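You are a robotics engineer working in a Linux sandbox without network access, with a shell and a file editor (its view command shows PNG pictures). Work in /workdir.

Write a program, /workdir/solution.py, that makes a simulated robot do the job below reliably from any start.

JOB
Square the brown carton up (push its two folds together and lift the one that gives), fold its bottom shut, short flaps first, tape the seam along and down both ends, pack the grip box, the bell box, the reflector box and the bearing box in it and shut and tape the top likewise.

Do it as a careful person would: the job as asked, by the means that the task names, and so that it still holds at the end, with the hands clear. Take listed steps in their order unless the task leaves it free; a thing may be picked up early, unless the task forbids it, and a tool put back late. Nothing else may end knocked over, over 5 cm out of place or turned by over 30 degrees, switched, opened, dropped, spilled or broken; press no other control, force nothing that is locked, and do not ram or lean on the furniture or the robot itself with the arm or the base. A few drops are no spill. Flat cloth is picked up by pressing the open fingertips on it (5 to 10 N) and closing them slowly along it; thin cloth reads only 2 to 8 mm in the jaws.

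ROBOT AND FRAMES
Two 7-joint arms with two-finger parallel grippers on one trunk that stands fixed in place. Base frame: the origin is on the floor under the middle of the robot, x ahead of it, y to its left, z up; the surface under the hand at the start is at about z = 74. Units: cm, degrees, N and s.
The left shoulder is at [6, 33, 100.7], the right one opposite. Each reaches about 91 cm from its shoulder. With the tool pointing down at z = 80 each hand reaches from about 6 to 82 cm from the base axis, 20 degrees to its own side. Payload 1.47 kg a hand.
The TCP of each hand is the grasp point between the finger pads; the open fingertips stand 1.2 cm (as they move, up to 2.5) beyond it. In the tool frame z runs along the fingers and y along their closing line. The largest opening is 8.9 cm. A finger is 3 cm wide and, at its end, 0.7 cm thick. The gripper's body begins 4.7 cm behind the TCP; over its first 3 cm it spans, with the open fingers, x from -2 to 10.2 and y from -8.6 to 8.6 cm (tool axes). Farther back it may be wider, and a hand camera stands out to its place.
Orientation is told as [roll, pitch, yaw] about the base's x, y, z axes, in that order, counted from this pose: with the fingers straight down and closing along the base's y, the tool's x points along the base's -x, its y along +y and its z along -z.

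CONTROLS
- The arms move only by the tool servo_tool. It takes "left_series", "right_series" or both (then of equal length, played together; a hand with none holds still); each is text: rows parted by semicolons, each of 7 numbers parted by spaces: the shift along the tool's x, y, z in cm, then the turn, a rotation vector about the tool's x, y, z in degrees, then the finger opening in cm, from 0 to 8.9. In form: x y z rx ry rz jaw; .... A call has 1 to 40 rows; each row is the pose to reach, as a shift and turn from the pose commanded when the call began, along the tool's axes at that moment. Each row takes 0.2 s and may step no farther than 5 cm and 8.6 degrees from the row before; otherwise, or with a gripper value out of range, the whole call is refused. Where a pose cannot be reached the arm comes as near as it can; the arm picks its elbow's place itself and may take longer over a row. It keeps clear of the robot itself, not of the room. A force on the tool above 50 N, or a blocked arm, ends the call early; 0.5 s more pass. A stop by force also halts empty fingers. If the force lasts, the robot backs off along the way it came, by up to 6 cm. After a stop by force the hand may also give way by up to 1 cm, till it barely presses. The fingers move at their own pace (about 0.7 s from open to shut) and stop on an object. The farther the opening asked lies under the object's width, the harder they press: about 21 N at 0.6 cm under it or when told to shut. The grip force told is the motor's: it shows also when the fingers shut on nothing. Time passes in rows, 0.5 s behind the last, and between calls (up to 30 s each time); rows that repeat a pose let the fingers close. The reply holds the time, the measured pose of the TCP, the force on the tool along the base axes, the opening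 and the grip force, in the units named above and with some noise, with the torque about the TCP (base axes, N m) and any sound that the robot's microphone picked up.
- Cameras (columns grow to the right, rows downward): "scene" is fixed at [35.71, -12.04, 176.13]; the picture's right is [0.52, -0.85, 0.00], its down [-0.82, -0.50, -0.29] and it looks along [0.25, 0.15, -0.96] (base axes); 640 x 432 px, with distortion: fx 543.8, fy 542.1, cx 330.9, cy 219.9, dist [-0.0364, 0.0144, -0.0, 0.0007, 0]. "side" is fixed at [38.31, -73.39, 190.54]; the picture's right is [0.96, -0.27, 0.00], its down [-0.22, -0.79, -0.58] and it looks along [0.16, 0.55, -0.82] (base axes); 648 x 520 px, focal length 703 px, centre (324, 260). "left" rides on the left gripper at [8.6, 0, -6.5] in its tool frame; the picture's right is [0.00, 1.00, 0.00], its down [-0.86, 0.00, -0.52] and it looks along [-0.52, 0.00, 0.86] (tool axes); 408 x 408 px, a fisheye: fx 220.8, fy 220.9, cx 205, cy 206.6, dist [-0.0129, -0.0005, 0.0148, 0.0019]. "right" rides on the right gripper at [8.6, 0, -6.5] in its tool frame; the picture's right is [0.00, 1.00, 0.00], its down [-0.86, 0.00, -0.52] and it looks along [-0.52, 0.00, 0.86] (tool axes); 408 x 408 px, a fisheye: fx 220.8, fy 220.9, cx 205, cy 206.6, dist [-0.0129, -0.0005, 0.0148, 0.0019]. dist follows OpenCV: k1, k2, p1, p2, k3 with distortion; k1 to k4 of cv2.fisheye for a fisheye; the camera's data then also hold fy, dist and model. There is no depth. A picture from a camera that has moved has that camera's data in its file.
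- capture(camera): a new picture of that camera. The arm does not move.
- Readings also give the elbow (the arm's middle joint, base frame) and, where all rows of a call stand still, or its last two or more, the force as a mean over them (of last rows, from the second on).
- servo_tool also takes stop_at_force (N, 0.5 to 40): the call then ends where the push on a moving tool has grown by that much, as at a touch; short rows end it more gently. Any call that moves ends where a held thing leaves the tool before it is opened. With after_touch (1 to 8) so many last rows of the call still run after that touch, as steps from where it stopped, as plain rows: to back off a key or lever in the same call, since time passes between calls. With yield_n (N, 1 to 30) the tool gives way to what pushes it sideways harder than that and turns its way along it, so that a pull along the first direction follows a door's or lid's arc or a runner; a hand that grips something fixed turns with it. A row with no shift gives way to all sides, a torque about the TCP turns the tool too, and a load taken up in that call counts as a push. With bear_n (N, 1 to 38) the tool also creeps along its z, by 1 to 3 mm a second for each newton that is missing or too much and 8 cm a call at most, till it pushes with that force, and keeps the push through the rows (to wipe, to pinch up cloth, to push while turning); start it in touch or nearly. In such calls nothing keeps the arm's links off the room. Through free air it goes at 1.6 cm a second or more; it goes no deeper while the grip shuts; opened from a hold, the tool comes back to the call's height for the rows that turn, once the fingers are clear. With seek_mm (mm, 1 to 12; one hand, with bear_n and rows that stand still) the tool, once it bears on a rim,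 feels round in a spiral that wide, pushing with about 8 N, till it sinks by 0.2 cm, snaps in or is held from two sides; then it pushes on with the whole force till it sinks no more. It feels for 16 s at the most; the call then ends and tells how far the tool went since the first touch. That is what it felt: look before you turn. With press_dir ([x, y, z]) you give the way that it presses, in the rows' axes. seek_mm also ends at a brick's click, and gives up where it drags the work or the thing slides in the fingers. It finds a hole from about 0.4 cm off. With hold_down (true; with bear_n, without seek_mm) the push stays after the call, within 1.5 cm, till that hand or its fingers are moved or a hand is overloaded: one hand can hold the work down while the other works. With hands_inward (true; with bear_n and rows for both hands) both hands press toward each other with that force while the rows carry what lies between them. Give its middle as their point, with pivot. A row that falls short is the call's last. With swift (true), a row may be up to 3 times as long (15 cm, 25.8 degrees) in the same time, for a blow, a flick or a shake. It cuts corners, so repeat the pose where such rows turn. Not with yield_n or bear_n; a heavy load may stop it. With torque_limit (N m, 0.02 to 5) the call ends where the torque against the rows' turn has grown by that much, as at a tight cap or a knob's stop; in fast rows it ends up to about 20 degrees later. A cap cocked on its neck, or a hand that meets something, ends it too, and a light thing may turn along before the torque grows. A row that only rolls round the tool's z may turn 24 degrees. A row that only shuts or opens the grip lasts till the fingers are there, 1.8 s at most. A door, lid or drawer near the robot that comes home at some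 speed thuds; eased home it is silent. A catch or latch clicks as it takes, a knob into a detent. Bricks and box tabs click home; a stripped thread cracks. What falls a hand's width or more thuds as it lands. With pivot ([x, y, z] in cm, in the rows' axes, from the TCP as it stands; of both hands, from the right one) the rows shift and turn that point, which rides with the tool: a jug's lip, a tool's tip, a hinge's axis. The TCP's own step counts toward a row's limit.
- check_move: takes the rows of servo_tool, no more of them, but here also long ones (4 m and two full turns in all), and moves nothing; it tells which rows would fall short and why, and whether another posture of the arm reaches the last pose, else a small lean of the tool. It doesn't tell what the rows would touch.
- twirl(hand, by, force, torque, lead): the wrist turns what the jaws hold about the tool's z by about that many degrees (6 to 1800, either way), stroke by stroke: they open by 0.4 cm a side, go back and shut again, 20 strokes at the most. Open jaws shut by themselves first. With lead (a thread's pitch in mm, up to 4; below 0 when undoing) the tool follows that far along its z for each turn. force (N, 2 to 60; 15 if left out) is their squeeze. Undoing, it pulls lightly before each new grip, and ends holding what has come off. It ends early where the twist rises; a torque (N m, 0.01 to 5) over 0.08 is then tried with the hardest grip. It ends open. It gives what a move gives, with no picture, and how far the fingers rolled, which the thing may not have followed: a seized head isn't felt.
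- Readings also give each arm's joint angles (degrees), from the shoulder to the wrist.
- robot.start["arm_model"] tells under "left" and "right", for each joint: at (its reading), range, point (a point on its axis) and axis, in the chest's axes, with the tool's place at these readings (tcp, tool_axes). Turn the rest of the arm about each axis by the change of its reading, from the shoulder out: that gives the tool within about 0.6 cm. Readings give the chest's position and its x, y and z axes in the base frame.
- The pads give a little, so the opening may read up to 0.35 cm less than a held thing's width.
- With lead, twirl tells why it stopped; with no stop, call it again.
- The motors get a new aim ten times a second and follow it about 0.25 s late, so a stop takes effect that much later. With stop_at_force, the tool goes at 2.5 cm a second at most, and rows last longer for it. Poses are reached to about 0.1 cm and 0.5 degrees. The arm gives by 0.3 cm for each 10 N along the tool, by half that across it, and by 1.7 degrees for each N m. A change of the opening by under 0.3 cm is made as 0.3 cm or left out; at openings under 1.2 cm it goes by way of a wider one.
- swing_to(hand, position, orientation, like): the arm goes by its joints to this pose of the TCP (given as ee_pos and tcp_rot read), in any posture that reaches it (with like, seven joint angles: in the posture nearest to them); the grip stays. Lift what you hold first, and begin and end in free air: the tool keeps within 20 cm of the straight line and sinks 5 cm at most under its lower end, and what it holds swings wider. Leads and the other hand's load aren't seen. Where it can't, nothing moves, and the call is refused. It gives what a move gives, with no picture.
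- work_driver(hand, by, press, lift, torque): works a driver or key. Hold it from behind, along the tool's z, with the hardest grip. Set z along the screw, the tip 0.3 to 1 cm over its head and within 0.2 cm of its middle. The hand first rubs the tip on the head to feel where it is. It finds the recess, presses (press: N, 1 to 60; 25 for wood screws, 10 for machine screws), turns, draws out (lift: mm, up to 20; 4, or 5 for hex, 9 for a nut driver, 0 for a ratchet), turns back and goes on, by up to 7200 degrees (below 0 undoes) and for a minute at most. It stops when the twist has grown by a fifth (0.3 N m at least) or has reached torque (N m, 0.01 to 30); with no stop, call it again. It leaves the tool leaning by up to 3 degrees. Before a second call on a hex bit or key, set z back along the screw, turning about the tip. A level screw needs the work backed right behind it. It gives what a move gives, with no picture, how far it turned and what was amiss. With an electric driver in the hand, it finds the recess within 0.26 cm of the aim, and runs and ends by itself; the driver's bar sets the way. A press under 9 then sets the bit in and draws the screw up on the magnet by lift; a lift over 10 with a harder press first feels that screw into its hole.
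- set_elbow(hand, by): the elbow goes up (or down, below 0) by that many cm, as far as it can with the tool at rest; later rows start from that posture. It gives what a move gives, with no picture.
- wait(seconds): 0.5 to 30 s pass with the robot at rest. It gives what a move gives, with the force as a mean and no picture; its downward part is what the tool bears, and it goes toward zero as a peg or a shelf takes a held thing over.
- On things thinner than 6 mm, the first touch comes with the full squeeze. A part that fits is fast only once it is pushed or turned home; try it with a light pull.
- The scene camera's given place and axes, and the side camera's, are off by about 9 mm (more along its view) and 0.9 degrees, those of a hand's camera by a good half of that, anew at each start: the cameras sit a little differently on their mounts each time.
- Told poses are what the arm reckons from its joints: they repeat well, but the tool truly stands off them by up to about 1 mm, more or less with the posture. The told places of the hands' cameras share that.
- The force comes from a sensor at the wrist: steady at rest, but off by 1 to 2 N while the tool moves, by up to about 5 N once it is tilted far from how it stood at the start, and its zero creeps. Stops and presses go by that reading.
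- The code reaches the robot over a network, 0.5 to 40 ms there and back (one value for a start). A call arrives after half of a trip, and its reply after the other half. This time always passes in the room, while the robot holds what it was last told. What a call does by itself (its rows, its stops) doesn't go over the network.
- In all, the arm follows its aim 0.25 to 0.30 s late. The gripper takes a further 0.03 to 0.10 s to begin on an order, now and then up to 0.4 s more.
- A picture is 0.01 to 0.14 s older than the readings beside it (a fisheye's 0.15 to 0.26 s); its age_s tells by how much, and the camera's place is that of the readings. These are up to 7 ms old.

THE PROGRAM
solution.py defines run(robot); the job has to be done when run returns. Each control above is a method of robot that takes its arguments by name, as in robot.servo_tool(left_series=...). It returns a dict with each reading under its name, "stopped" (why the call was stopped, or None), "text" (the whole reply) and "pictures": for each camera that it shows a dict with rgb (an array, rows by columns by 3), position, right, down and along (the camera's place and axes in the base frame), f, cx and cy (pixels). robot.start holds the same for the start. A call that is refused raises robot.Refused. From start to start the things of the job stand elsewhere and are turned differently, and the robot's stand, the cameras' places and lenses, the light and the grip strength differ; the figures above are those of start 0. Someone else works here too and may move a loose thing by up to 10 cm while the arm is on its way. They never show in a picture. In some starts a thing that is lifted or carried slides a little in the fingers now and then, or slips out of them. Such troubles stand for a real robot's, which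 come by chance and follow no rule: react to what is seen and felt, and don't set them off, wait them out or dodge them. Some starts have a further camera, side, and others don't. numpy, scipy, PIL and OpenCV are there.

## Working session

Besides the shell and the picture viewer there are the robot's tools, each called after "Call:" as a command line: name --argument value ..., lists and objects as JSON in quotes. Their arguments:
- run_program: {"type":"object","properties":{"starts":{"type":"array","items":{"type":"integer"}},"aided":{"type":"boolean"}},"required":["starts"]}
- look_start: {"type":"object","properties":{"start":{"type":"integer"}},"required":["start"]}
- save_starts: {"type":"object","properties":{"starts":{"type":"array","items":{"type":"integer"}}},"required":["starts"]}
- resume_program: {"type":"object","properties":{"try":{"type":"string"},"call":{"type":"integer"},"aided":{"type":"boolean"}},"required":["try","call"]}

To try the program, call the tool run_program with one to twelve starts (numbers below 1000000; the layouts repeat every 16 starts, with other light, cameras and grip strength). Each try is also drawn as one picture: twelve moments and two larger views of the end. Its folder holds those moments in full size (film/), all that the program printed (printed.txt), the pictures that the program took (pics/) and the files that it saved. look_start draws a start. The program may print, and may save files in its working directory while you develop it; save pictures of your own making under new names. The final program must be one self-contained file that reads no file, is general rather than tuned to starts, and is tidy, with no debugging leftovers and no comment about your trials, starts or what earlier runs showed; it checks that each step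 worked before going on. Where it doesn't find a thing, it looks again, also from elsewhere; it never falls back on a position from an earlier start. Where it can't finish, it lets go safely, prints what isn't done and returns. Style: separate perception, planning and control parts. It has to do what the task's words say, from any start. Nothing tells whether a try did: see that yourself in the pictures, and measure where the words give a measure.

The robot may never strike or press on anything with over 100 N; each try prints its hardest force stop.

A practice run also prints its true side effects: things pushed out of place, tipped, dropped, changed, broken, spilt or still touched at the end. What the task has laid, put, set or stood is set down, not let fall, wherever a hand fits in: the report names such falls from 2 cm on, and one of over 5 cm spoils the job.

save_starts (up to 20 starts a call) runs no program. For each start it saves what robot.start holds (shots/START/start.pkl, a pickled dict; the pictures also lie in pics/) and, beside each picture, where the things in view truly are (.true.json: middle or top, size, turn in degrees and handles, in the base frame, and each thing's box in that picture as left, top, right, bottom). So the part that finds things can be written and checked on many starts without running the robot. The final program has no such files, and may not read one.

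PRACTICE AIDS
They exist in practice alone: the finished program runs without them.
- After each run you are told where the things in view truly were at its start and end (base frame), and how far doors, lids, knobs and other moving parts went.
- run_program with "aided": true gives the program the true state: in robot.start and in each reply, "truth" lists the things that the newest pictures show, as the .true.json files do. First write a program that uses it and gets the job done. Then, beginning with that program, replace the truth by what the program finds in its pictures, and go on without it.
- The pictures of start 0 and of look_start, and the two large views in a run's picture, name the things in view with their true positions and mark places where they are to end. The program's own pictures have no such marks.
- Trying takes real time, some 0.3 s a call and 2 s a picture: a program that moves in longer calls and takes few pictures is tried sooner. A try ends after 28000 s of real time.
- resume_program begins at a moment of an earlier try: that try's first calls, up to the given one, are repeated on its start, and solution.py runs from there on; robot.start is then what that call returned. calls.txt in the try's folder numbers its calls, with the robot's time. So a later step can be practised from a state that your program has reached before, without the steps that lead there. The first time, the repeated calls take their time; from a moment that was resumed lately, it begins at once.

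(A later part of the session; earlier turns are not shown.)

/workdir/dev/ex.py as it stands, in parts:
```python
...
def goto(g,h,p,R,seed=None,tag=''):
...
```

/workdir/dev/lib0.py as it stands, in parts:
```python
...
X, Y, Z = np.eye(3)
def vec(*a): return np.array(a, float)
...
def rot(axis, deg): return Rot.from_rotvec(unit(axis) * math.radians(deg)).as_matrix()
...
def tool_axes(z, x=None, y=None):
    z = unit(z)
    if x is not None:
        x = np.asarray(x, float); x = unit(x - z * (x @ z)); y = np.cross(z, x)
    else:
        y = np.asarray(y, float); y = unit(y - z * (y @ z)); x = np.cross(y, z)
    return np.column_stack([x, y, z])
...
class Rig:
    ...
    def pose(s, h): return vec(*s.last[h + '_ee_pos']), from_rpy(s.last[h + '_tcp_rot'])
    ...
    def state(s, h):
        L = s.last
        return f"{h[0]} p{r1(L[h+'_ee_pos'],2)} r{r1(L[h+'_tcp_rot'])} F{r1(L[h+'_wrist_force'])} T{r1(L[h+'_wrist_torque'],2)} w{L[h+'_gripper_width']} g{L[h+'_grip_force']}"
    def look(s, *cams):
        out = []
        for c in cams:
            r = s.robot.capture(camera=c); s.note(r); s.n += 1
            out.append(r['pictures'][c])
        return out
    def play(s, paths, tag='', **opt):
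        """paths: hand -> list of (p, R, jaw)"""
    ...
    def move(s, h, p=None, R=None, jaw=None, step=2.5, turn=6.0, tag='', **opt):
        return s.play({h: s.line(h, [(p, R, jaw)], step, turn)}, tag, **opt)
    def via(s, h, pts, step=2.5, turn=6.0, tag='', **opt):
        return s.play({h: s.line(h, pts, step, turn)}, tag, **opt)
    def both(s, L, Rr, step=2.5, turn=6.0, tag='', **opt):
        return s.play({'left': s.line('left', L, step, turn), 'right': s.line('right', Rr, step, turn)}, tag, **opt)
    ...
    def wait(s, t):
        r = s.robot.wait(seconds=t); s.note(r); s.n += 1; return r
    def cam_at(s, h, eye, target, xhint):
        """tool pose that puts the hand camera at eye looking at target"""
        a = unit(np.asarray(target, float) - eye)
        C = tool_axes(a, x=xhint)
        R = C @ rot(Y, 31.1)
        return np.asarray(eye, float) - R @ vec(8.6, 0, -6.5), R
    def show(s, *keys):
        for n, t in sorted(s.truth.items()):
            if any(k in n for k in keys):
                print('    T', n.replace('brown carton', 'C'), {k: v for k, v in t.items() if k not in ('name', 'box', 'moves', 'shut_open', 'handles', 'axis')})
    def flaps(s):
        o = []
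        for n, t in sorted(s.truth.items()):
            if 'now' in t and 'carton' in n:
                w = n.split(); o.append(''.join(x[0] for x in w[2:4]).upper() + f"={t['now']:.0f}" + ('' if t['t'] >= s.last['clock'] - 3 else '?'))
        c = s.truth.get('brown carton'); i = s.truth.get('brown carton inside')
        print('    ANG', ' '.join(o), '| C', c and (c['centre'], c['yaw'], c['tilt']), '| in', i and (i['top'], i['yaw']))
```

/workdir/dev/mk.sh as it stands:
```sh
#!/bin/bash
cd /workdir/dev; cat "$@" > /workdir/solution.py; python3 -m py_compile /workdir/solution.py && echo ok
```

Call:
resume_program --try "010_start0" --call 25 --aided true

```text
start 0: the program ran to its end; ended at 57 s after 16 calls; force stops 0; side effects: tape gun is still touched; picture: runs/011_start0/film.png
truly, at the start (base frame, cm): grip box middle [62.0, 15.3, 75.9], turned 177.0 degrees; brown carton inside top [59.3, -15.4, 81.3], turned -87.0 degrees; bell box middle [62.7, 28.3, 76.4], turned 177.0 degrees; reflector box middle [53.4, 28.8, 75.7], turned 177.0 degrees; bearing box middle [52.8, 16.3, 75.9], turned 177.0 degrees; brown carton left bottom flap middle [55.4, -12.6, 74.8], turned to 0.0 degrees (shut 90.0, open 0.0); brown carton front bottom flap middle [55.2, -15.6, 74.2], turned to 0.0 degrees (shut 90.0, open 0.0); brown carton back bottom flap middle [55.9, -29.6, 75.1], turned to 0.0 degrees (shut 90.0, open 0.0); brown carton left wall middle [63.4, -12.2, 74.8], turned to 2.0 degrees (shut 90.0, open 0.0); black spares tray middle [57.8, 21.1, 74.7], turned 177.0 degrees; brown carton back wall middle [64.2, -29.2, 75.1], turned to 178.0 degrees (shut 90.0, open 0.0); brown carton left top flap middle [71.4, -11.8, 74.8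], turned to 0.0 degrees (shut 90.0, open 0.0); brown carton front top flap middle [71.9, -14.8, 74.2], turned to 0.0 degrees (shut 90.0, open 0.0); brown carton back top flap middle [72.6, -28.8, 75.1], turned to 0.0 degrees (shut 90.0, open 0.0); red tape gun middle [62.0, -46.3, 76.9], turned 7.0 degrees
truly, at the end (base frame, cm): brown carton middle [63.5, -15.2, 74.2], turned -87.0 degrees; grip box middle [62.0, 15.3, 75.9], turned 177.0 degrees; brown carton inside top [59.3, -15.4, 81.3], turned -87.0 degrees; bell box middle [62.7, 28.3, 76.4], turned 177.0 degrees; reflector box middle [53.4, 28.8, 75.7], turned 177.0 degrees; bearing box middle [52.8, 16.3, 75.9], turned 177.0 degrees; red tape gun middle [55.7, -24.6, 93.0], turned 9.0 degrees; brown carton left wall middle [63.4, -12.2, 74.8], turned to 2.0 degrees (shut 90.0, open 0.0); brown carton left bottom flap middle [55.4, -12.6, 74.8], turned to 0.0 degrees (shut 90.0, open 0.0); brown carton left top flap middle [71.4, -11.8, 74.8], turned to 0.0 degrees (shut 90.0, open 0.0); brown carton front bottom flap middle [55.2, -15.6, 74.2], turned to 0.1 degrees (shut 90.0, open 0.0); brown carton front top flap middle [71.9, -14.8, 74.2], turned to 0.1 degrees (shut 90.0, open 0.0); brown carton back bottom flap middle [55.9, -29.6, 75.1], turned to 0.0 degrees (shut 90.0, open 0.0); brown carton back wall middle [64.2, -29.2, 75.1], turned to 178.0 degrees (shut 90.0, open 0.0); brown carton back top flap middle [72.6, -28.8, 75.1], turned to 0.0 degrees (shut 90.0, open 0.0); brown carton right wall middle [64.4, -32.2, 74.4], turned to 2.0 degrees (shut 90.0, open 0.0)
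truly, parts that move: brown carton left bottom flap turns from 90 (shut) to 0 (open) degrees: 0 at the start, 0 to 0 on the way, 0 at the end; brown carton front bottom flap turns from 90 (shut) to 0 (open) degrees: 0 at the start, 0 to 0.1 on the way, 0.1 at the end; brown carton back bottom flap turns from 90 (shut) to 0 (open) degrees: 0 at the start, 0 to 0 on the way, 0 at the end; brown carton left wall turns from 90 (shut) to 0 (open) degrees: 2 at the start, 2 to 2 on the way, 2 at the end; brown carton back wall turns from 90 (shut) to 0 (open) degrees: 178 at the start, 178 to 178 on the way, 178 at the end; brown carton left top flap turns from 90 (shut) to 0 (open) degrees: 0 at the start, 0 to 0 on the way, 0 at the end; brown carton front top flap turns from 90 (shut) to 0 (open) degrees: 0 at the start, 0 to 0.1 on the way, 0.1 at the end; brown carton back top flap turns from 90 (shut) to 0 (open) degrees: 0 at the start, 0 to 0 on the way, 0 at the end
r p[58.4, -25.28, 94.52] r[-89.8, -51.6, 179.5] F[1.8, 0.1, -6.7] T[0.34, 0.24, 0.26] w2.18 g20.8
[5] 48.9 touch r p[58.39, -25.29, 93.9] r[-89.8, -51.3, 179.6] F[2.0, 0.3, -5.0] T[0.35, 0.05, 0.28] w2.18 g20.8 e1.80 TOUCH
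[ 67.64861471 -25.06719954  76.58617854]
[7] 50.3 press r p[58.41, -25.22, 93.58] r[-90.0, -50.1, 179.9] F[0.7, 0.4, 2.5] T[0.45, -0.55, 0.24] w2.18 g21.1 e0.39 
[ 68.02869229 -24.93678735  76.4644939 ]
[9] 51.8 roll r p[55.95, -25.26, 93.53] r[-89.9, -50.0, 179.7] F[2.8, 0.3, 0.6] T[0.41, -0.66, 0.31] w2.18 g21.2 e0.34 
[ 65.59904961 -25.01680238  76.43097381]
    T red tape gun {'centre': [60.8, -24.5, 90.5], 'size': [30.7, 12.5, 5.8], 'yaw': 9.0, 'tilt': 94, 'foot_top_z': [74.6, 106.3], 't': 51.8}
    ANG BB=0 BT=0 BW=178 FB=0 FT=0 LB=0 LT=0 LW=2 RW=2 | C ([63.5, -15.2, 74.2], -87.0, 0) | in ([59.3, -15.4, 81.3], -87.0)
[11] 53.4 roll r p[53.42, -25.24, 93.52] r[-89.9, -50.0, 179.8] F[2.6, 0.1, 0.7] T[0.41, -0.67, 0.3] w2.18 g20.5 e0.33 
[ 63.06861046 -24.97996199  76.42097381]
    T red tape gun {'centre': [58.3, -24.5, 90.5], 'size': [30.7, 12.5, 5.8], 'yaw': 9.0, 'tilt': 94, 'foot_top_z': [74.6, 106.3], 't': 53.4}
    ANG BB=0 BT=0 BW=178 FB=0 FT=0 LB=0 LT=0 LW=2 RW=2 | C ([63.5, -15.2, 74.2], -87.0, 0) | in ([59.3, -15.4, 81.3], -87.0)
[13] 55.0 roll r p[50.95, -25.36, 93.5] r[-90.0, -49.9, 179.8] F[2.6, 0.5, 1.3] T[0.37, -0.71, 0.27] w2.18 g20.9 e0.31 
[ 60.62885725 -25.09378389  76.4181719 ]
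    T red tape gun {'centre': [55.8, -24.6, 90.5], 'size': [30.7, 12.5, 5.8], 'yaw': 9.0, 'tilt': 94, 'foot_top_z': [74.6, 106.3], 't': 55.0}
    ANG BB=0 BT=0 BW=178 FB=0 FT=0 LB=0 LT=0 LW=2 RW=2 | C ([63.5, -15.2, 74.2], -87.0, 0) | in ([59.3, -15.4, 81.3], -87.0)
[15] 56.7 up r p[50.89, -25.29, 96.26] r[-89.7, -51.9, 179.6] F[1.5, 0.4, -6.8] T[0.35, 0.24, 0.24] w2.18 g20.8 e0.06 
    ANG BB=0 BT=0 BW=178 FB=0 FT=0 LB=0 LT=0 LW=2 RW=2 | C ([63.5, -15.2, 74.2], -87.0, 0) | in ([59.3, -15.4, 81.3], -87.0)
```

```bash
cd /workdir/dev; ./mont.py 11 left -6: 3 1.6 60,80,360,300
```

```text
['041_left.png', '043_left.png', '046_left.png', '048_left.png', '050_left.png', '052_left.png'] (704, 1440, 3)
```

View /tmp/m.png

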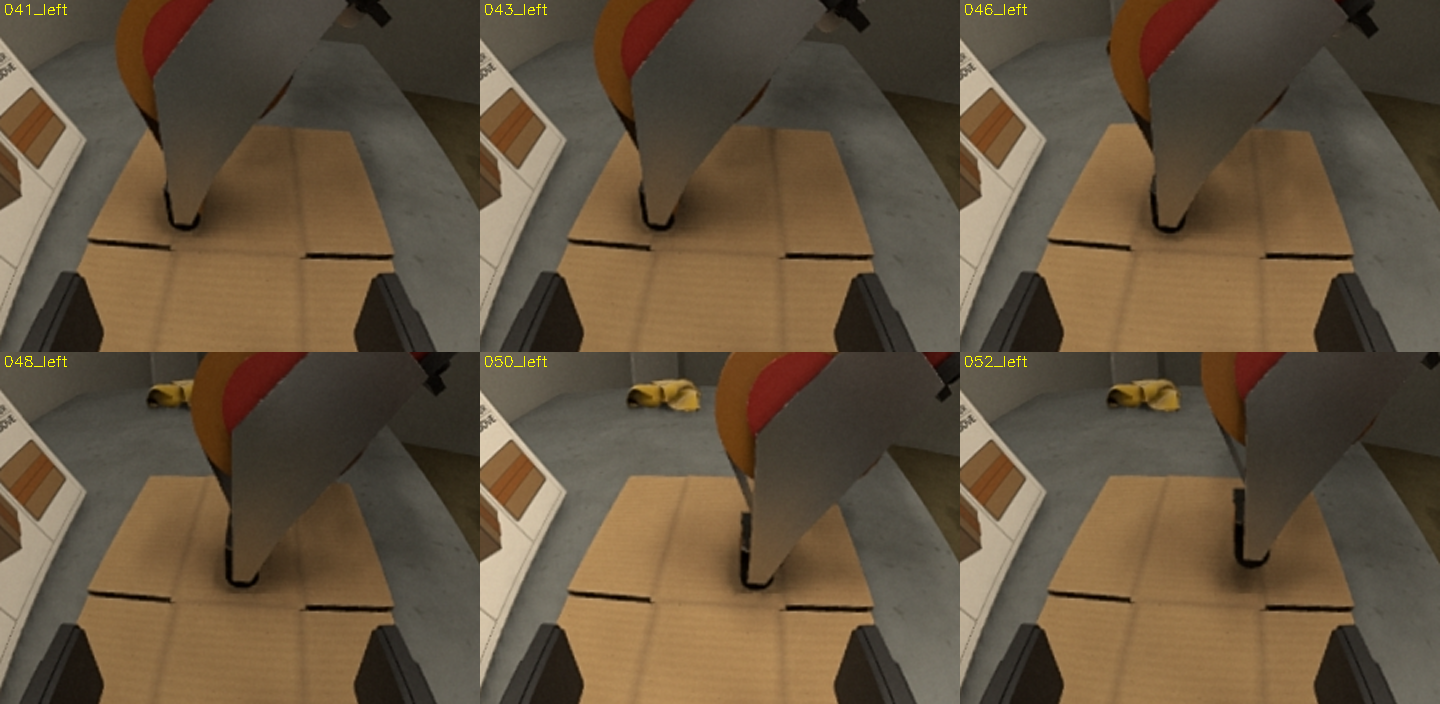

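```bash
cd /workdir/dev && cat >> ex.py <<'E'
DROOP=[5.8]
def gun_pose(c,theta,t=-X):
    th=math.radians(theta); Q=rot(Y,-DROOP[0])
    R=tool_axes(np.cross(t,Z),x=-t*math.cos(th)-Z*math.sin(th))@Q.T
    return np.asarray(c,float)-R@(Q@vec(19.3,3.6,0)+vec(0,0,0.3)),R
def roller(g):
    p,R=g.pose('right'); return np.round(p+R@(rot(Y,-DROOP[0])@vec(19.3,3.6,0)+vec(0,0,0.3)),2)
E
cat > e5.py <<'E'
def run(robot):
    g = Rig(robot); g.jaw['right']=0
    g.verbose=False
    t=-rot(Z,3)@X
    pl,Rl=g.cam_at('left',vec(62,9,94),vec(65,-12,75),Z)
    g.via('left',[(pl,Rl)])
    p,R=gun_pose(vec(63.4,-12.2,77.5)-3.5*t,55,t)
    g.move('right',p,R)
    g.verbose=True
    g.wait(0.5); print(g.state('right'))
    g.move('right',p-3*Z,step=0.2,stop_at_force=2,tag='touch'); print(roller(g))
    g.move('right',g.cmd['right'][0]-0.7*Z,step=0.2,tag='press'); print(roller(g))
    g.look('left')
    for k in range(3):
        g.move('right',g.cmd['right'][0]+3*t,step=0.5,tag='roll'); print(roller(g))
        g.look('left'); g.show('tape')
    g.move('right',g.cmd['right'][0]+3*Z,step=0.5,tag='up'); g.look('left'); g.flaps()
E
./mk.sh lib0.py kin.py ex.py e5.py; tail -2 ../runs/011_start0/calls.txt
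```

```text
ok
40 56.7 s servo_tool
41 56.7 s capture
```

Call:
resume_program --try "011_start0" --call 41 --aided true

```text
start 0: the program ran to its end; ended at 72 s after 14 calls; force stops 0; side effects: tape gun is still touched; picture: runs/012_start0/film.png
truly, at the start (base frame, cm): grip box middle [62.0, 15.3, 75.9], turned 177.0 degrees; brown carton inside top [59.3, -15.4, 81.3], turned -87.0 degrees; bell box middle [62.7, 28.3, 76.4], turned 177.0 degrees; reflector box middle [53.4, 28.8, 75.7], turned 177.0 degrees; bearing box middle [52.8, 16.3, 75.9], turned 177.0 degrees; brown carton left bottom flap middle [55.4, -12.6, 74.8], turned to 0.0 degrees (shut 90.0, open 0.0); brown carton front bottom flap middle [55.2, -15.6, 74.2], turned to 0.0 degrees (shut 90.0, open 0.0); brown carton back bottom flap middle [55.9, -29.6, 75.1], turned to 0.0 degrees (shut 90.0, open 0.0); brown carton left wall middle [63.4, -12.2, 74.8], turned to 2.0 degrees (shut 90.0, open 0.0); black spares tray middle [57.8, 21.1, 74.7], turned 177.0 degrees; brown carton back wall middle [64.2, -29.2, 75.1], turned to 178.0 degrees (shut 90.0, open 0.0); brown carton left top flap middle [71.4, -11.8, 74.8], turned to 0.0 degrees (shut 90.0, open 0.0); brown carton front top flap middle [71.9, -14.8, 74.2], turned to 0.0 degrees (shut 90.0, open 0.0); brown carton back top flap middle [72.6, -28.8, 75.1], turned to 0.0 degrees (shut 90.0, open 0.0); red tape gun middle [62.0, -46.3, 76.9], turned 7.0 degrees
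truly, at the end (base frame, cm): brown carton middle [63.5, -15.2, 74.2], turned -87.0 degrees; grip box middle [62.0, 15.3, 75.9], turned 177.0 degrees; brown carton inside top [59.3, -15.4, 81.3], turned -87.0 degrees; bell box middle [62.7, 28.3, 76.4], turned 177.0 degrees; reflector box middle [53.4, 28.8, 75.7], turned 177.0 degrees; bearing box middle [52.8, 16.3, 75.9], turned 177.0 degrees; red tape gun middle [54.4, -12.9, 93.0], turned 2.0 degrees; brown carton left wall middle [63.4, -12.2, 74.8], turned to 2.0 degrees (shut 90.0, open 0.0); black spares tray middle [57.8, 21.1, 74.7], turned 177.0 degrees; brown carton left top flap middle [71.4, -11.8, 74.8], turned to 0.0 degrees (shut 90.0, open 0.0); brown carton left bottom flap middle [55.4, -12.6, 74.8], turned to 0.0 degrees (shut 90.0, open 0.0); brown carton front bottom flap middle [55.2, -15.6, 74.2], turned to 0.1 degrees (shut 90.0, open 0.0); brown carton front top flap middle [71.9, -14.8, 74.2], turned to 0.1 degrees (shut 90.0, open 0.0); brown carton back bottom flap middle [55.9, -29.6, 75.1], turned to 0.0 degrees (shut 90.0, open 0.0); brown carton back wall middle [64.2, -29.2, 75.1], turned to 178.0 degrees (shut 90.0, open 0.0); carton leaflet middle [89.5, -12.8, 87.3], turned -79.0 degrees
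truly, parts that move: brown carton left bottom flap turns from 90 (shut) to 0 (open) degrees: 0 at the start, 0 to 0 on the way, 0 at the end; brown carton front bottom flap turns from 90 (shut) to 0 (open) degrees: 0 at the start, 0 to 0.1 on the way, 0.1 at the end; brown carton back bottom flap turns from 90 (shut) to 0 (open) degrees: 0 at the start, 0 to 0 on the way, 0 at the end; brown carton left wall turns from 90 (shut) to 0 (open) degrees: 2 at the start, 2 to 2 on the way, 2 at the end; brown carton back wall turns from 90 (shut) to 0 (open) degrees: 178 at the start, 178 to 178 on the way, 178 at the end; brown carton left top flap turns from 90 (shut) to 0 (open) degrees: 0 at the start, 0 to 0 on the way, 0 at the end; brown carton front top flap turns from 90 (shut) to 0 (open) degrees: 0 at the start, 0 to 0.1 on the way, 0.1 at the end; brown carton back top flap turns from 90 (shut) to 0 (open) degrees: 0 at the start, 0 to 0 on the way, 0 at the end
r p[58.79, -12.74, 95.46] r[-82.0, -54.4, 173.1] F[1.6, 0.5, -6.5] T[0.32, 0.25, 0.24] w2.18 g20.2
[4] 63.2 touch r p[58.82, -12.77, 94.27] r[-82.0, -54.3, 173.1] F[1.7, 0.4, -6.1] T[0.35, 0.19, 0.26] w2.18 g20.8 e1.87 TOUCH
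[ 67.02 -12.02  76.41]
[5] 64.5 press r p[58.82, -12.67, 93.99] r[-82.4, -53.2, 173.6] F[1.0, 0.9, 2.4] T[0.35, -0.35, 0.36] w2.18 g20.4 e0.43 
[ 67.37 -11.86  76.3 ]
[7] 66.3 roll r p[56.0, -12.89, 93.87] r[-82.2, -52.7, 173.3] F[3.0, 0.7, 1.3] T[0.3, -0.64, 0.36] w2.18 g21.1 e0.35 
[ 64.7  -12.16  76.25]
    T red tape gun {'centre': [60.7, -12.5, 90.5], 'size': [30.7, 12.5, 5.8], 'yaw': 2.0, 'tilt': 89, 'foot_top_z': [74.5, 106.5], 't': 66.3}
[9] 68.0 roll r p[52.96, -13.09, 93.88] r[-82.2, -52.8, 173.3] F[2.3, 0.6, 0.9] T[0.31, -0.55, 0.3] w2.18 g20.7 e0.34 
[ 61.63 -12.36  76.24]
    T red tape gun {'centre': [57.7, -12.7, 90.5], 'size': [30.7, 12.5, 5.8], 'yaw': 2.0, 'tilt': 89, 'foot_top_z': [74.5, 106.6], 't': 68.0}
[11] 69.8 roll r p[49.94, -13.25, 93.86] r[-82.2, -52.7, 173.3] F[2.7, 0.4, 1.6] T[0.24, -0.59, 0.36] w2.18 g20.9 e0.31 
[ 58.64 -12.52  76.24]
    T red tape gun {'centre': [54.6, -12.8, 90.5], 'size': [30.7, 12.5, 5.8], 'yaw': 2.0, 'tilt': 89, 'foot_top_z': [74.5, 106.5], 't': 69.8}
[13] 71.5 up r p[49.79, -13.28, 96.52] r[-81.9, -54.6, 173.0] F[1.6, 0.1, -6.5] T[0.33, 0.26, 0.25] w2.18 g21.0 e0.08 
    ANG BB=0 BT=0? BW=178 FB=0 FT=0 LB=0 LT=0 LW=2 RW=2 | C ([63.5, -15.2, 74.2], -87.0, 0) | in ([59.3, -15.4, 81.3], -87.0)
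```

```bash
cd /workdir/dev; ./mont.py 12 left -5: 3 1.6 60,80,360,300
```

```text
['062_left.png', '064_left.png', '066_left.png', '069_left.png', '071_left.png'] (704, 1440, 3)
```

View /tmp/m.png

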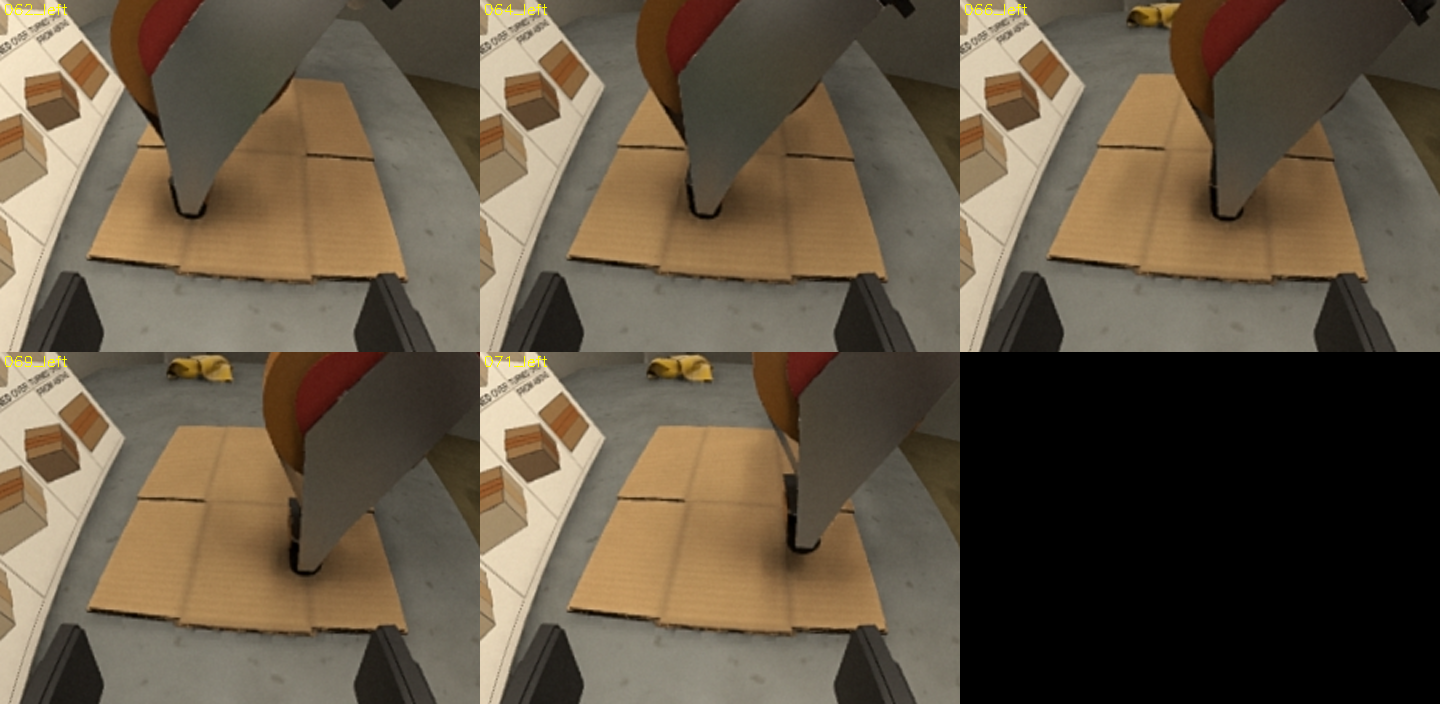

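```bash
cd /workdir/dev
cat >> ex.py <<'E'
def tiplen(w): return -2.95+math.sqrt(5.5**2-(w/2-0.85)**2)
def cs(d): return math.cos(math.radians(d)),math.sin(math.radians(d))
def lean_pose(u,lean):
    """fingers down, leaning so that they point along u; camera toward the robot"""
    c,s=cs(lean); z=u*s-Z*c
    v=np.cross(u,Z); v=v if v[0]<0 else -v
    return tool_axes(z,x=v)
E
cat > e6.py <<'E'
def run(robot):
    g = Rig(robot); g.verbose=False
    A=vec(58.5,-3,74); u=Y.copy()      # u: from fold C to fold A
    W=4.5; BETA=22
    def left(A,lean,pre=0,up=0):
        R=lean_pose(-u,lean); c,s=cs(lean)
        near=A-u*pre+Z*(0.12+1.3*s+up)
        return near+0.65*(u*c-Z*s)-2.48*R[:,2],R,0
    def right(Pin):
        R=lean_pose(u,BETA); c,s=cs(BETA)
        return Pin-W/2*(u*c+Z*s)-tiplen(W)*R[:,2],R,W
    c,s=cs(BETA)
    Pin0=A-u*35.5+u*W*c+Z*(0.1+(W+0.65)*s)
    L=left(A+1.2*u,4,up=10); Rr=right(Pin0+10*Z)
    g.move('right',jaw=W); g.move('left',jaw=0)
    goto(g,'left',L[0]+6*Z,L[1]); goto(g,'right',Rr[0]+6*Z,Rr[1])
    g.both([left(A+1.2*u,4)],[right(Pin0)],step=1.5)
    g.verbose=True
    g.move('left',left(A+0.2*u,4)[0],step=0.3)
    g.move('right',g.cmd['right'][0]+4*u,step=0.15,stop_at_force=4,tag='C')
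    g.look('scene','side')
    A=g.pose('left')[0]-left(A*0,4)[0]; A[2]=74
    Pin0=g.pose('right')[0]-right(A*0)[0]
    print(A,Pin0)
    def rows(phi,pre):
        c,s=cs(phi); cb,sb=cs(BETA)
        Ash=A-u*11*(1-math.cos(math.radians(min(phi,90))))
        lean=np.interp(phi,[0,30,85],[4,8,42])
        K=Ash-20.2*u+0.3*Z+(14-pre)*(-c*u+s*Z)
        K=K+0.2*Z-u*0.2*np.interp(phi,[0,90,180],[1,1,0])
        a=W/cb if phi<90-BETA else W*cb+W*sb/s*c
        P=K+a*u
        if phi<25:
            P1=Pin0+(Ash-A)+u*(14*(1-c)+pre)+Z*(14*s-0.5)
            k=np.interp(phi,[10,25],[0,1]); P=P1*(1-k)+P*k
        return left(Ash,lean,pre*np.interp(phi,[20,90],[1,0])),right(P)
    prev=(2,0)
    def go(a,pre,both=True):
        nonlocal prev
        q=[rows(prev[0]+(a-prev[0])*k,prev[1]+(pre-prev[1])*k) for k in np.linspace(0,1,max(5,int(abs(a-prev[0])/4)))[1:]]
        prev=(a,pre)
        P={'right':[x[1] for x in q]}
        if both: P['left']=[x[0] for x in q]
        g.play(P,tag=f'arc{a}'); g.flaps()
    for a,pre in ((2,0.8),(8,1.5),(15,0.8),(25,0.5),(45,0.4),(70,0.4),(95,0.4)): go(a,pre)
    p,R=g.cmd['left']; g.via('left',[(p-3*R[:,2],),(p+vec(0,12,16),)],step=2); g.look('side'); g.flaps()
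    for a in (120,140,155):
        go(a,0.3,False)
    go(110,0.3,False); go(90,0.0,False)
    p,R=g.cmd['right']; g.move('right',p+vec(0,-6,6),step=1); g.look('side'); g.flaps()
E
./mk.sh lib0.py kin.py ex.py e6.py
```

```text
ok
```

Call:
run_program --starts '[14]' --aided true

```text
start 14: the program ran to its end; ended at 45 s after 25 calls; force stops 0; side effects: none; picture: runs/013_start14/film.png
truly, at the start (base frame, cm): grip box middle [65.0, 16.5, 75.9], turned -90.0 degrees; brown carton inside top [54.2, -13.0, 81.3], turned -90.0 degrees; bell box middle [52.0, 16.5, 76.4], turned -90.0 degrees; reflector box middle [52.0, 7.2, 75.7], turned -90.0 degrees; bearing box middle [64.5, 7.2, 75.9], turned -90.0 degrees; brown carton front bottom flap middle [50.1, -13.0, 74.2], turned to 0.0 degrees (shut 90.0, open 0.0); brown carton left bottom flap middle [50.5, -10.0, 74.8], turned to 0.0 degrees (shut 90.0, open 0.0); brown carton back bottom flap middle [50.1, -27.0, 75.1], turned to 0.0 degrees (shut 90.0, open 0.0); brown carton left wall middle [58.5, -10.0, 74.8], turned to 2.0 degrees (shut 90.0, open 0.0); brown carton right bottom flap middle [50.5, -30.0, 74.4], turned to -0.0 degrees (shut 90.0, open 0.0); brown carton back wall middle [58.5, -27.0, 75.1], turned to 178.0 degrees (shut 90.0, open 0.0); brown carton right wall middle [58.5, -30.0, 74.4], turned to 2.0 degrees (shut 90.0, open 0.0); brown carton left top flap middle [66.4, -10.0, 74.8], turned to 0.0 degrees (shut 90.0, open 0.0); brown carton front top flap middle [66.8, -13.0, 74.2], turned to 0.0 degrees (shut 90.0, open 0.0); brown carton back top flap middle [66.8, -27.0, 75.1], turned to 0.0 degrees (shut 90.0, open 0.0); black spares tray middle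 [59.5, 12.0, 74.7], turned -90.0 degrees
truly, at the end (base frame, cm): grip box middle [65.1, 19.9, 75.9], turned -90.0 degrees; brown carton inside top [54.4, -10.2, 81.4], turned -90.0 degrees; bell box middle [52.1, 19.9, 76.4], turned -90.0 degrees; reflector box middle [52.1, 10.6, 75.7], turned -90.0 degrees; bearing box middle [64.6, 10.6, 75.9], turned -90.0 degrees; brown carton left wall middle [58.7, -7.2, 74.8], turned to 2.0 degrees (shut 90.0, open 0.0); brown carton left top flap middle [66.6, -7.2, 74.8], turned to 0.1 degrees (shut 90.0, open 0.0); black spares tray middle [59.6, 15.4, 74.7], turned -90.0 degrees; brown carton left bottom flap middle [50.7, -7.2, 74.8], turned to 0.1 degrees (shut 90.0, open 0.0); brown carton right wall middle [58.6, -27.2, 74.4], turned to 2.0 degrees (shut 90.0, open 0.0); brown carton front top flap middle [67.0, -10.2, 74.2], turned to -0.1 degrees (shut 90.0, open 0.0); brown carton front bottom flap middle [50.3, -10.2, 74.2], turned to -0.0 degrees (shut 90.0, open 0.0); brown carton back wall middle [58.6, -24.2, 75.1], turned to 178.0 degrees (shut 90.0, open 0.0); red tape gun middle [60.5, -52.9, 76.9], turned 0.0 degrees; brown carton right top flap middle [66.6, -27.2, 74.4], turned to 0.1 degrees (shut 90.0, open 0.0); brown carton right bottom flap middle [50.6, -27.2, 74.4], turned to 0.1 degrees (shut 90.0, open 0.0)
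truly, parts that move: brown carton front bottom flap turns from 90 (shut) to 0 (open) degrees: 0 at the start, 0 to 0 on the way, -0 at the end; brown carton left bottom flap turns from 90 (shut) to 0 (open) degrees: 0 at the start, 0 to 0.1 on the way, 0.1 at the end; brown carton back bottom flap turns from 90 (shut) to 0 (open) degrees: 0 at the start, 0 to 0 on the way, 0 at the end; brown carton left wall turns from 90 (shut) to 0 (open) degrees: 2 at the start, 2 to 2 on the way, 2 at the end; brown carton right bottom flap turns from 90 (shut) to 0 (open) degrees: -0 at the start, -0 to 0.1 on the way, 0.1 at the end; brown carton back wall turns from 90 (shut) to 0 (open) degrees: 178 at the start, 178 to 178 on the way, 178 at the end; brown carton right wall turns from 90 (shut) to 0 (open) degrees: 2 at the start, 2 to 2 on the way, 2 at the end; brown carton left top flap turns from 90 (shut) to 0 (open) degrees: 0 at the start, 0 to 0.1 on the way, 0.1 at the end
1.7] T[0.0, 0.02, 0.01] w4.75 g3.3 e1.37 | l p[59.13, -6.31, 76.35] r[-31.3, -0.1, 0.8] F[-0.7, 1.5, 0.7] T[0.05, 0.0, -0.03] w0.0 g16.1 e1.78 stopped in row 5 (right hand): the held thing left the tool; the commanded pose is now the measured one
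    ANG BB=0 BT=0 BW=178 FB=0 FT=0 LB=0 LT=0 LW=2 RB=-0 RT=-0? RW=2? | C None | in ([54.8, -13.6, 85.2], -90.0)
[16] 31.2 arc95 r p[59.03, -34.6, 90.92] r[22.0, -0.8, -1.3] F[-0.5, -1.1, 3.9] T[0.55, 0.04, 0.15] w5.08 g9.9 e3.34 | l p[59.59, -8.82, 76.41] r[-40.1, -0.2, 0.1] F[-1.8, 2.5, 3.5] T[-0.05, 0.05, -0.05] w0.0 g16.3 e2.75 stopped in row 5 (right hand): the held thing left the tool; the commanded pose is now the measured one
    ANG BB=0 BT=0 BW=178 FB=0 FT=0 LB=0 LT=0 LW=2 RB=-0 RT=-0? RW=2? | C None | in ([55.2, -14.9, 85.7], -91.0)
[17] 34.0  l p[59.62, 3.3, 92.08] r[-40.3, -0.1, 0.6] F[-0.1, -0.1, -0.3] T[-0.03, -0.02, 0.01] w0.0 g16.1 e0.35 
    ANG BB=0 BT=0 BW=178 FB=0 FT=0 LB=0 LT=0 LW=2 RB=-0 RT=-0 RW=2? | C None | in ([55.2, -14.7, 85.7], -91.0)
[19] 35.6 arc120 r p[58.64, -26.92, 87.65] r[22.7, 0.0, -0.3] F[-0.1, -1.1, 4.9] T[0.87, -0.12, -0.07] w5.48 g13.7 e0.19 
    ANG BB=0 BT=0 BW=178 FB=0 FT=0 LB=0 LT=0 LW=2 RB=-0 RT=-0 RW=2? | C None | in ([54.5, -6.6, 85.0], -90.0)
[20] 36.9 arc140 r p[58.78, -24.39, 84.75] r[23.8, -0.1, -0.4] F[0.0, -2.9, 7.2] T[1.41, -0.01, 0.03] w5.87 g15.9 e0.37 
    ANG BB=0 BT=0 BW=178 FB=0 FT=0 LB=0 LT=0 LW=2 RB=-0 RT=-0 RW=2? | C None | in ([54.7, -3.7, 84.3], -90.0)
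[21] 38.3 arc155 r p[58.8, -24.14, 81.73] r[24.0, -0.1, -0.4] F[-0.4, -3.1, 6.9] T[1.66, -0.04, 0.01] w6.4 g20.1 e0.46 
    ANG BB=0 BT=0 BW=178 FB=0 FT=0 LB=0 LT=0 LW=2 RB=-0 RT=-0 RW=2? | C None | in ([54.7, -3.2, 83.5], -90.0)
[22] 41.6 arc110 r p[58.6, -28.56, 88.45] r[21.5, -0.2, -0.1] F[-0.2, 0.3, 1.1] T[0.11, -0.03, 0.0] w4.75 g4.5 e0.28 
    ANG BB=0 BT=0 BW=178 FB=0 FT=-0 LB=0 LT=0 LW=2 RB=-0 RT=-0 RW=2? | C None | in ([54.4, -7.3, 85.0], -90.0)
[23] 42.7 arc90 r p[58.63, -31.38, 89.4] r[21.2, -0.2, -0.2] F[0.0, 1.0, 0.6] T[-0.17, -0.02, 0.02] w4.49 g0.2 e1.41 stopped in row 3 (right hand): the held thing left the tool; the commanded pose is now the measured one
    ANG BB=0 BT=0 BW=178 FB=0 FT=-0 LB=0 LT=0 LW=2 RB=-0 RT=-0 RW=2? | C None | in ([54.5, -8.0, 84.5], -90.0)
[24] 45.0  r p[58.59, -37.43, 95.44] r[21.1, -0.2, -0.2] F[-0.1, 0.9, 0.5] T[-0.14, -0.03, 0.01] w4.49 g0.2 e0.08 
    ANG BB=0 BT=0 BW=178 FB=-0 FT=-0 LB=0 LT=0 LW=2 RB=0 RT=0 RW=2 | C None | in ([54.4, -10.2, 81.4], -90.0)
```

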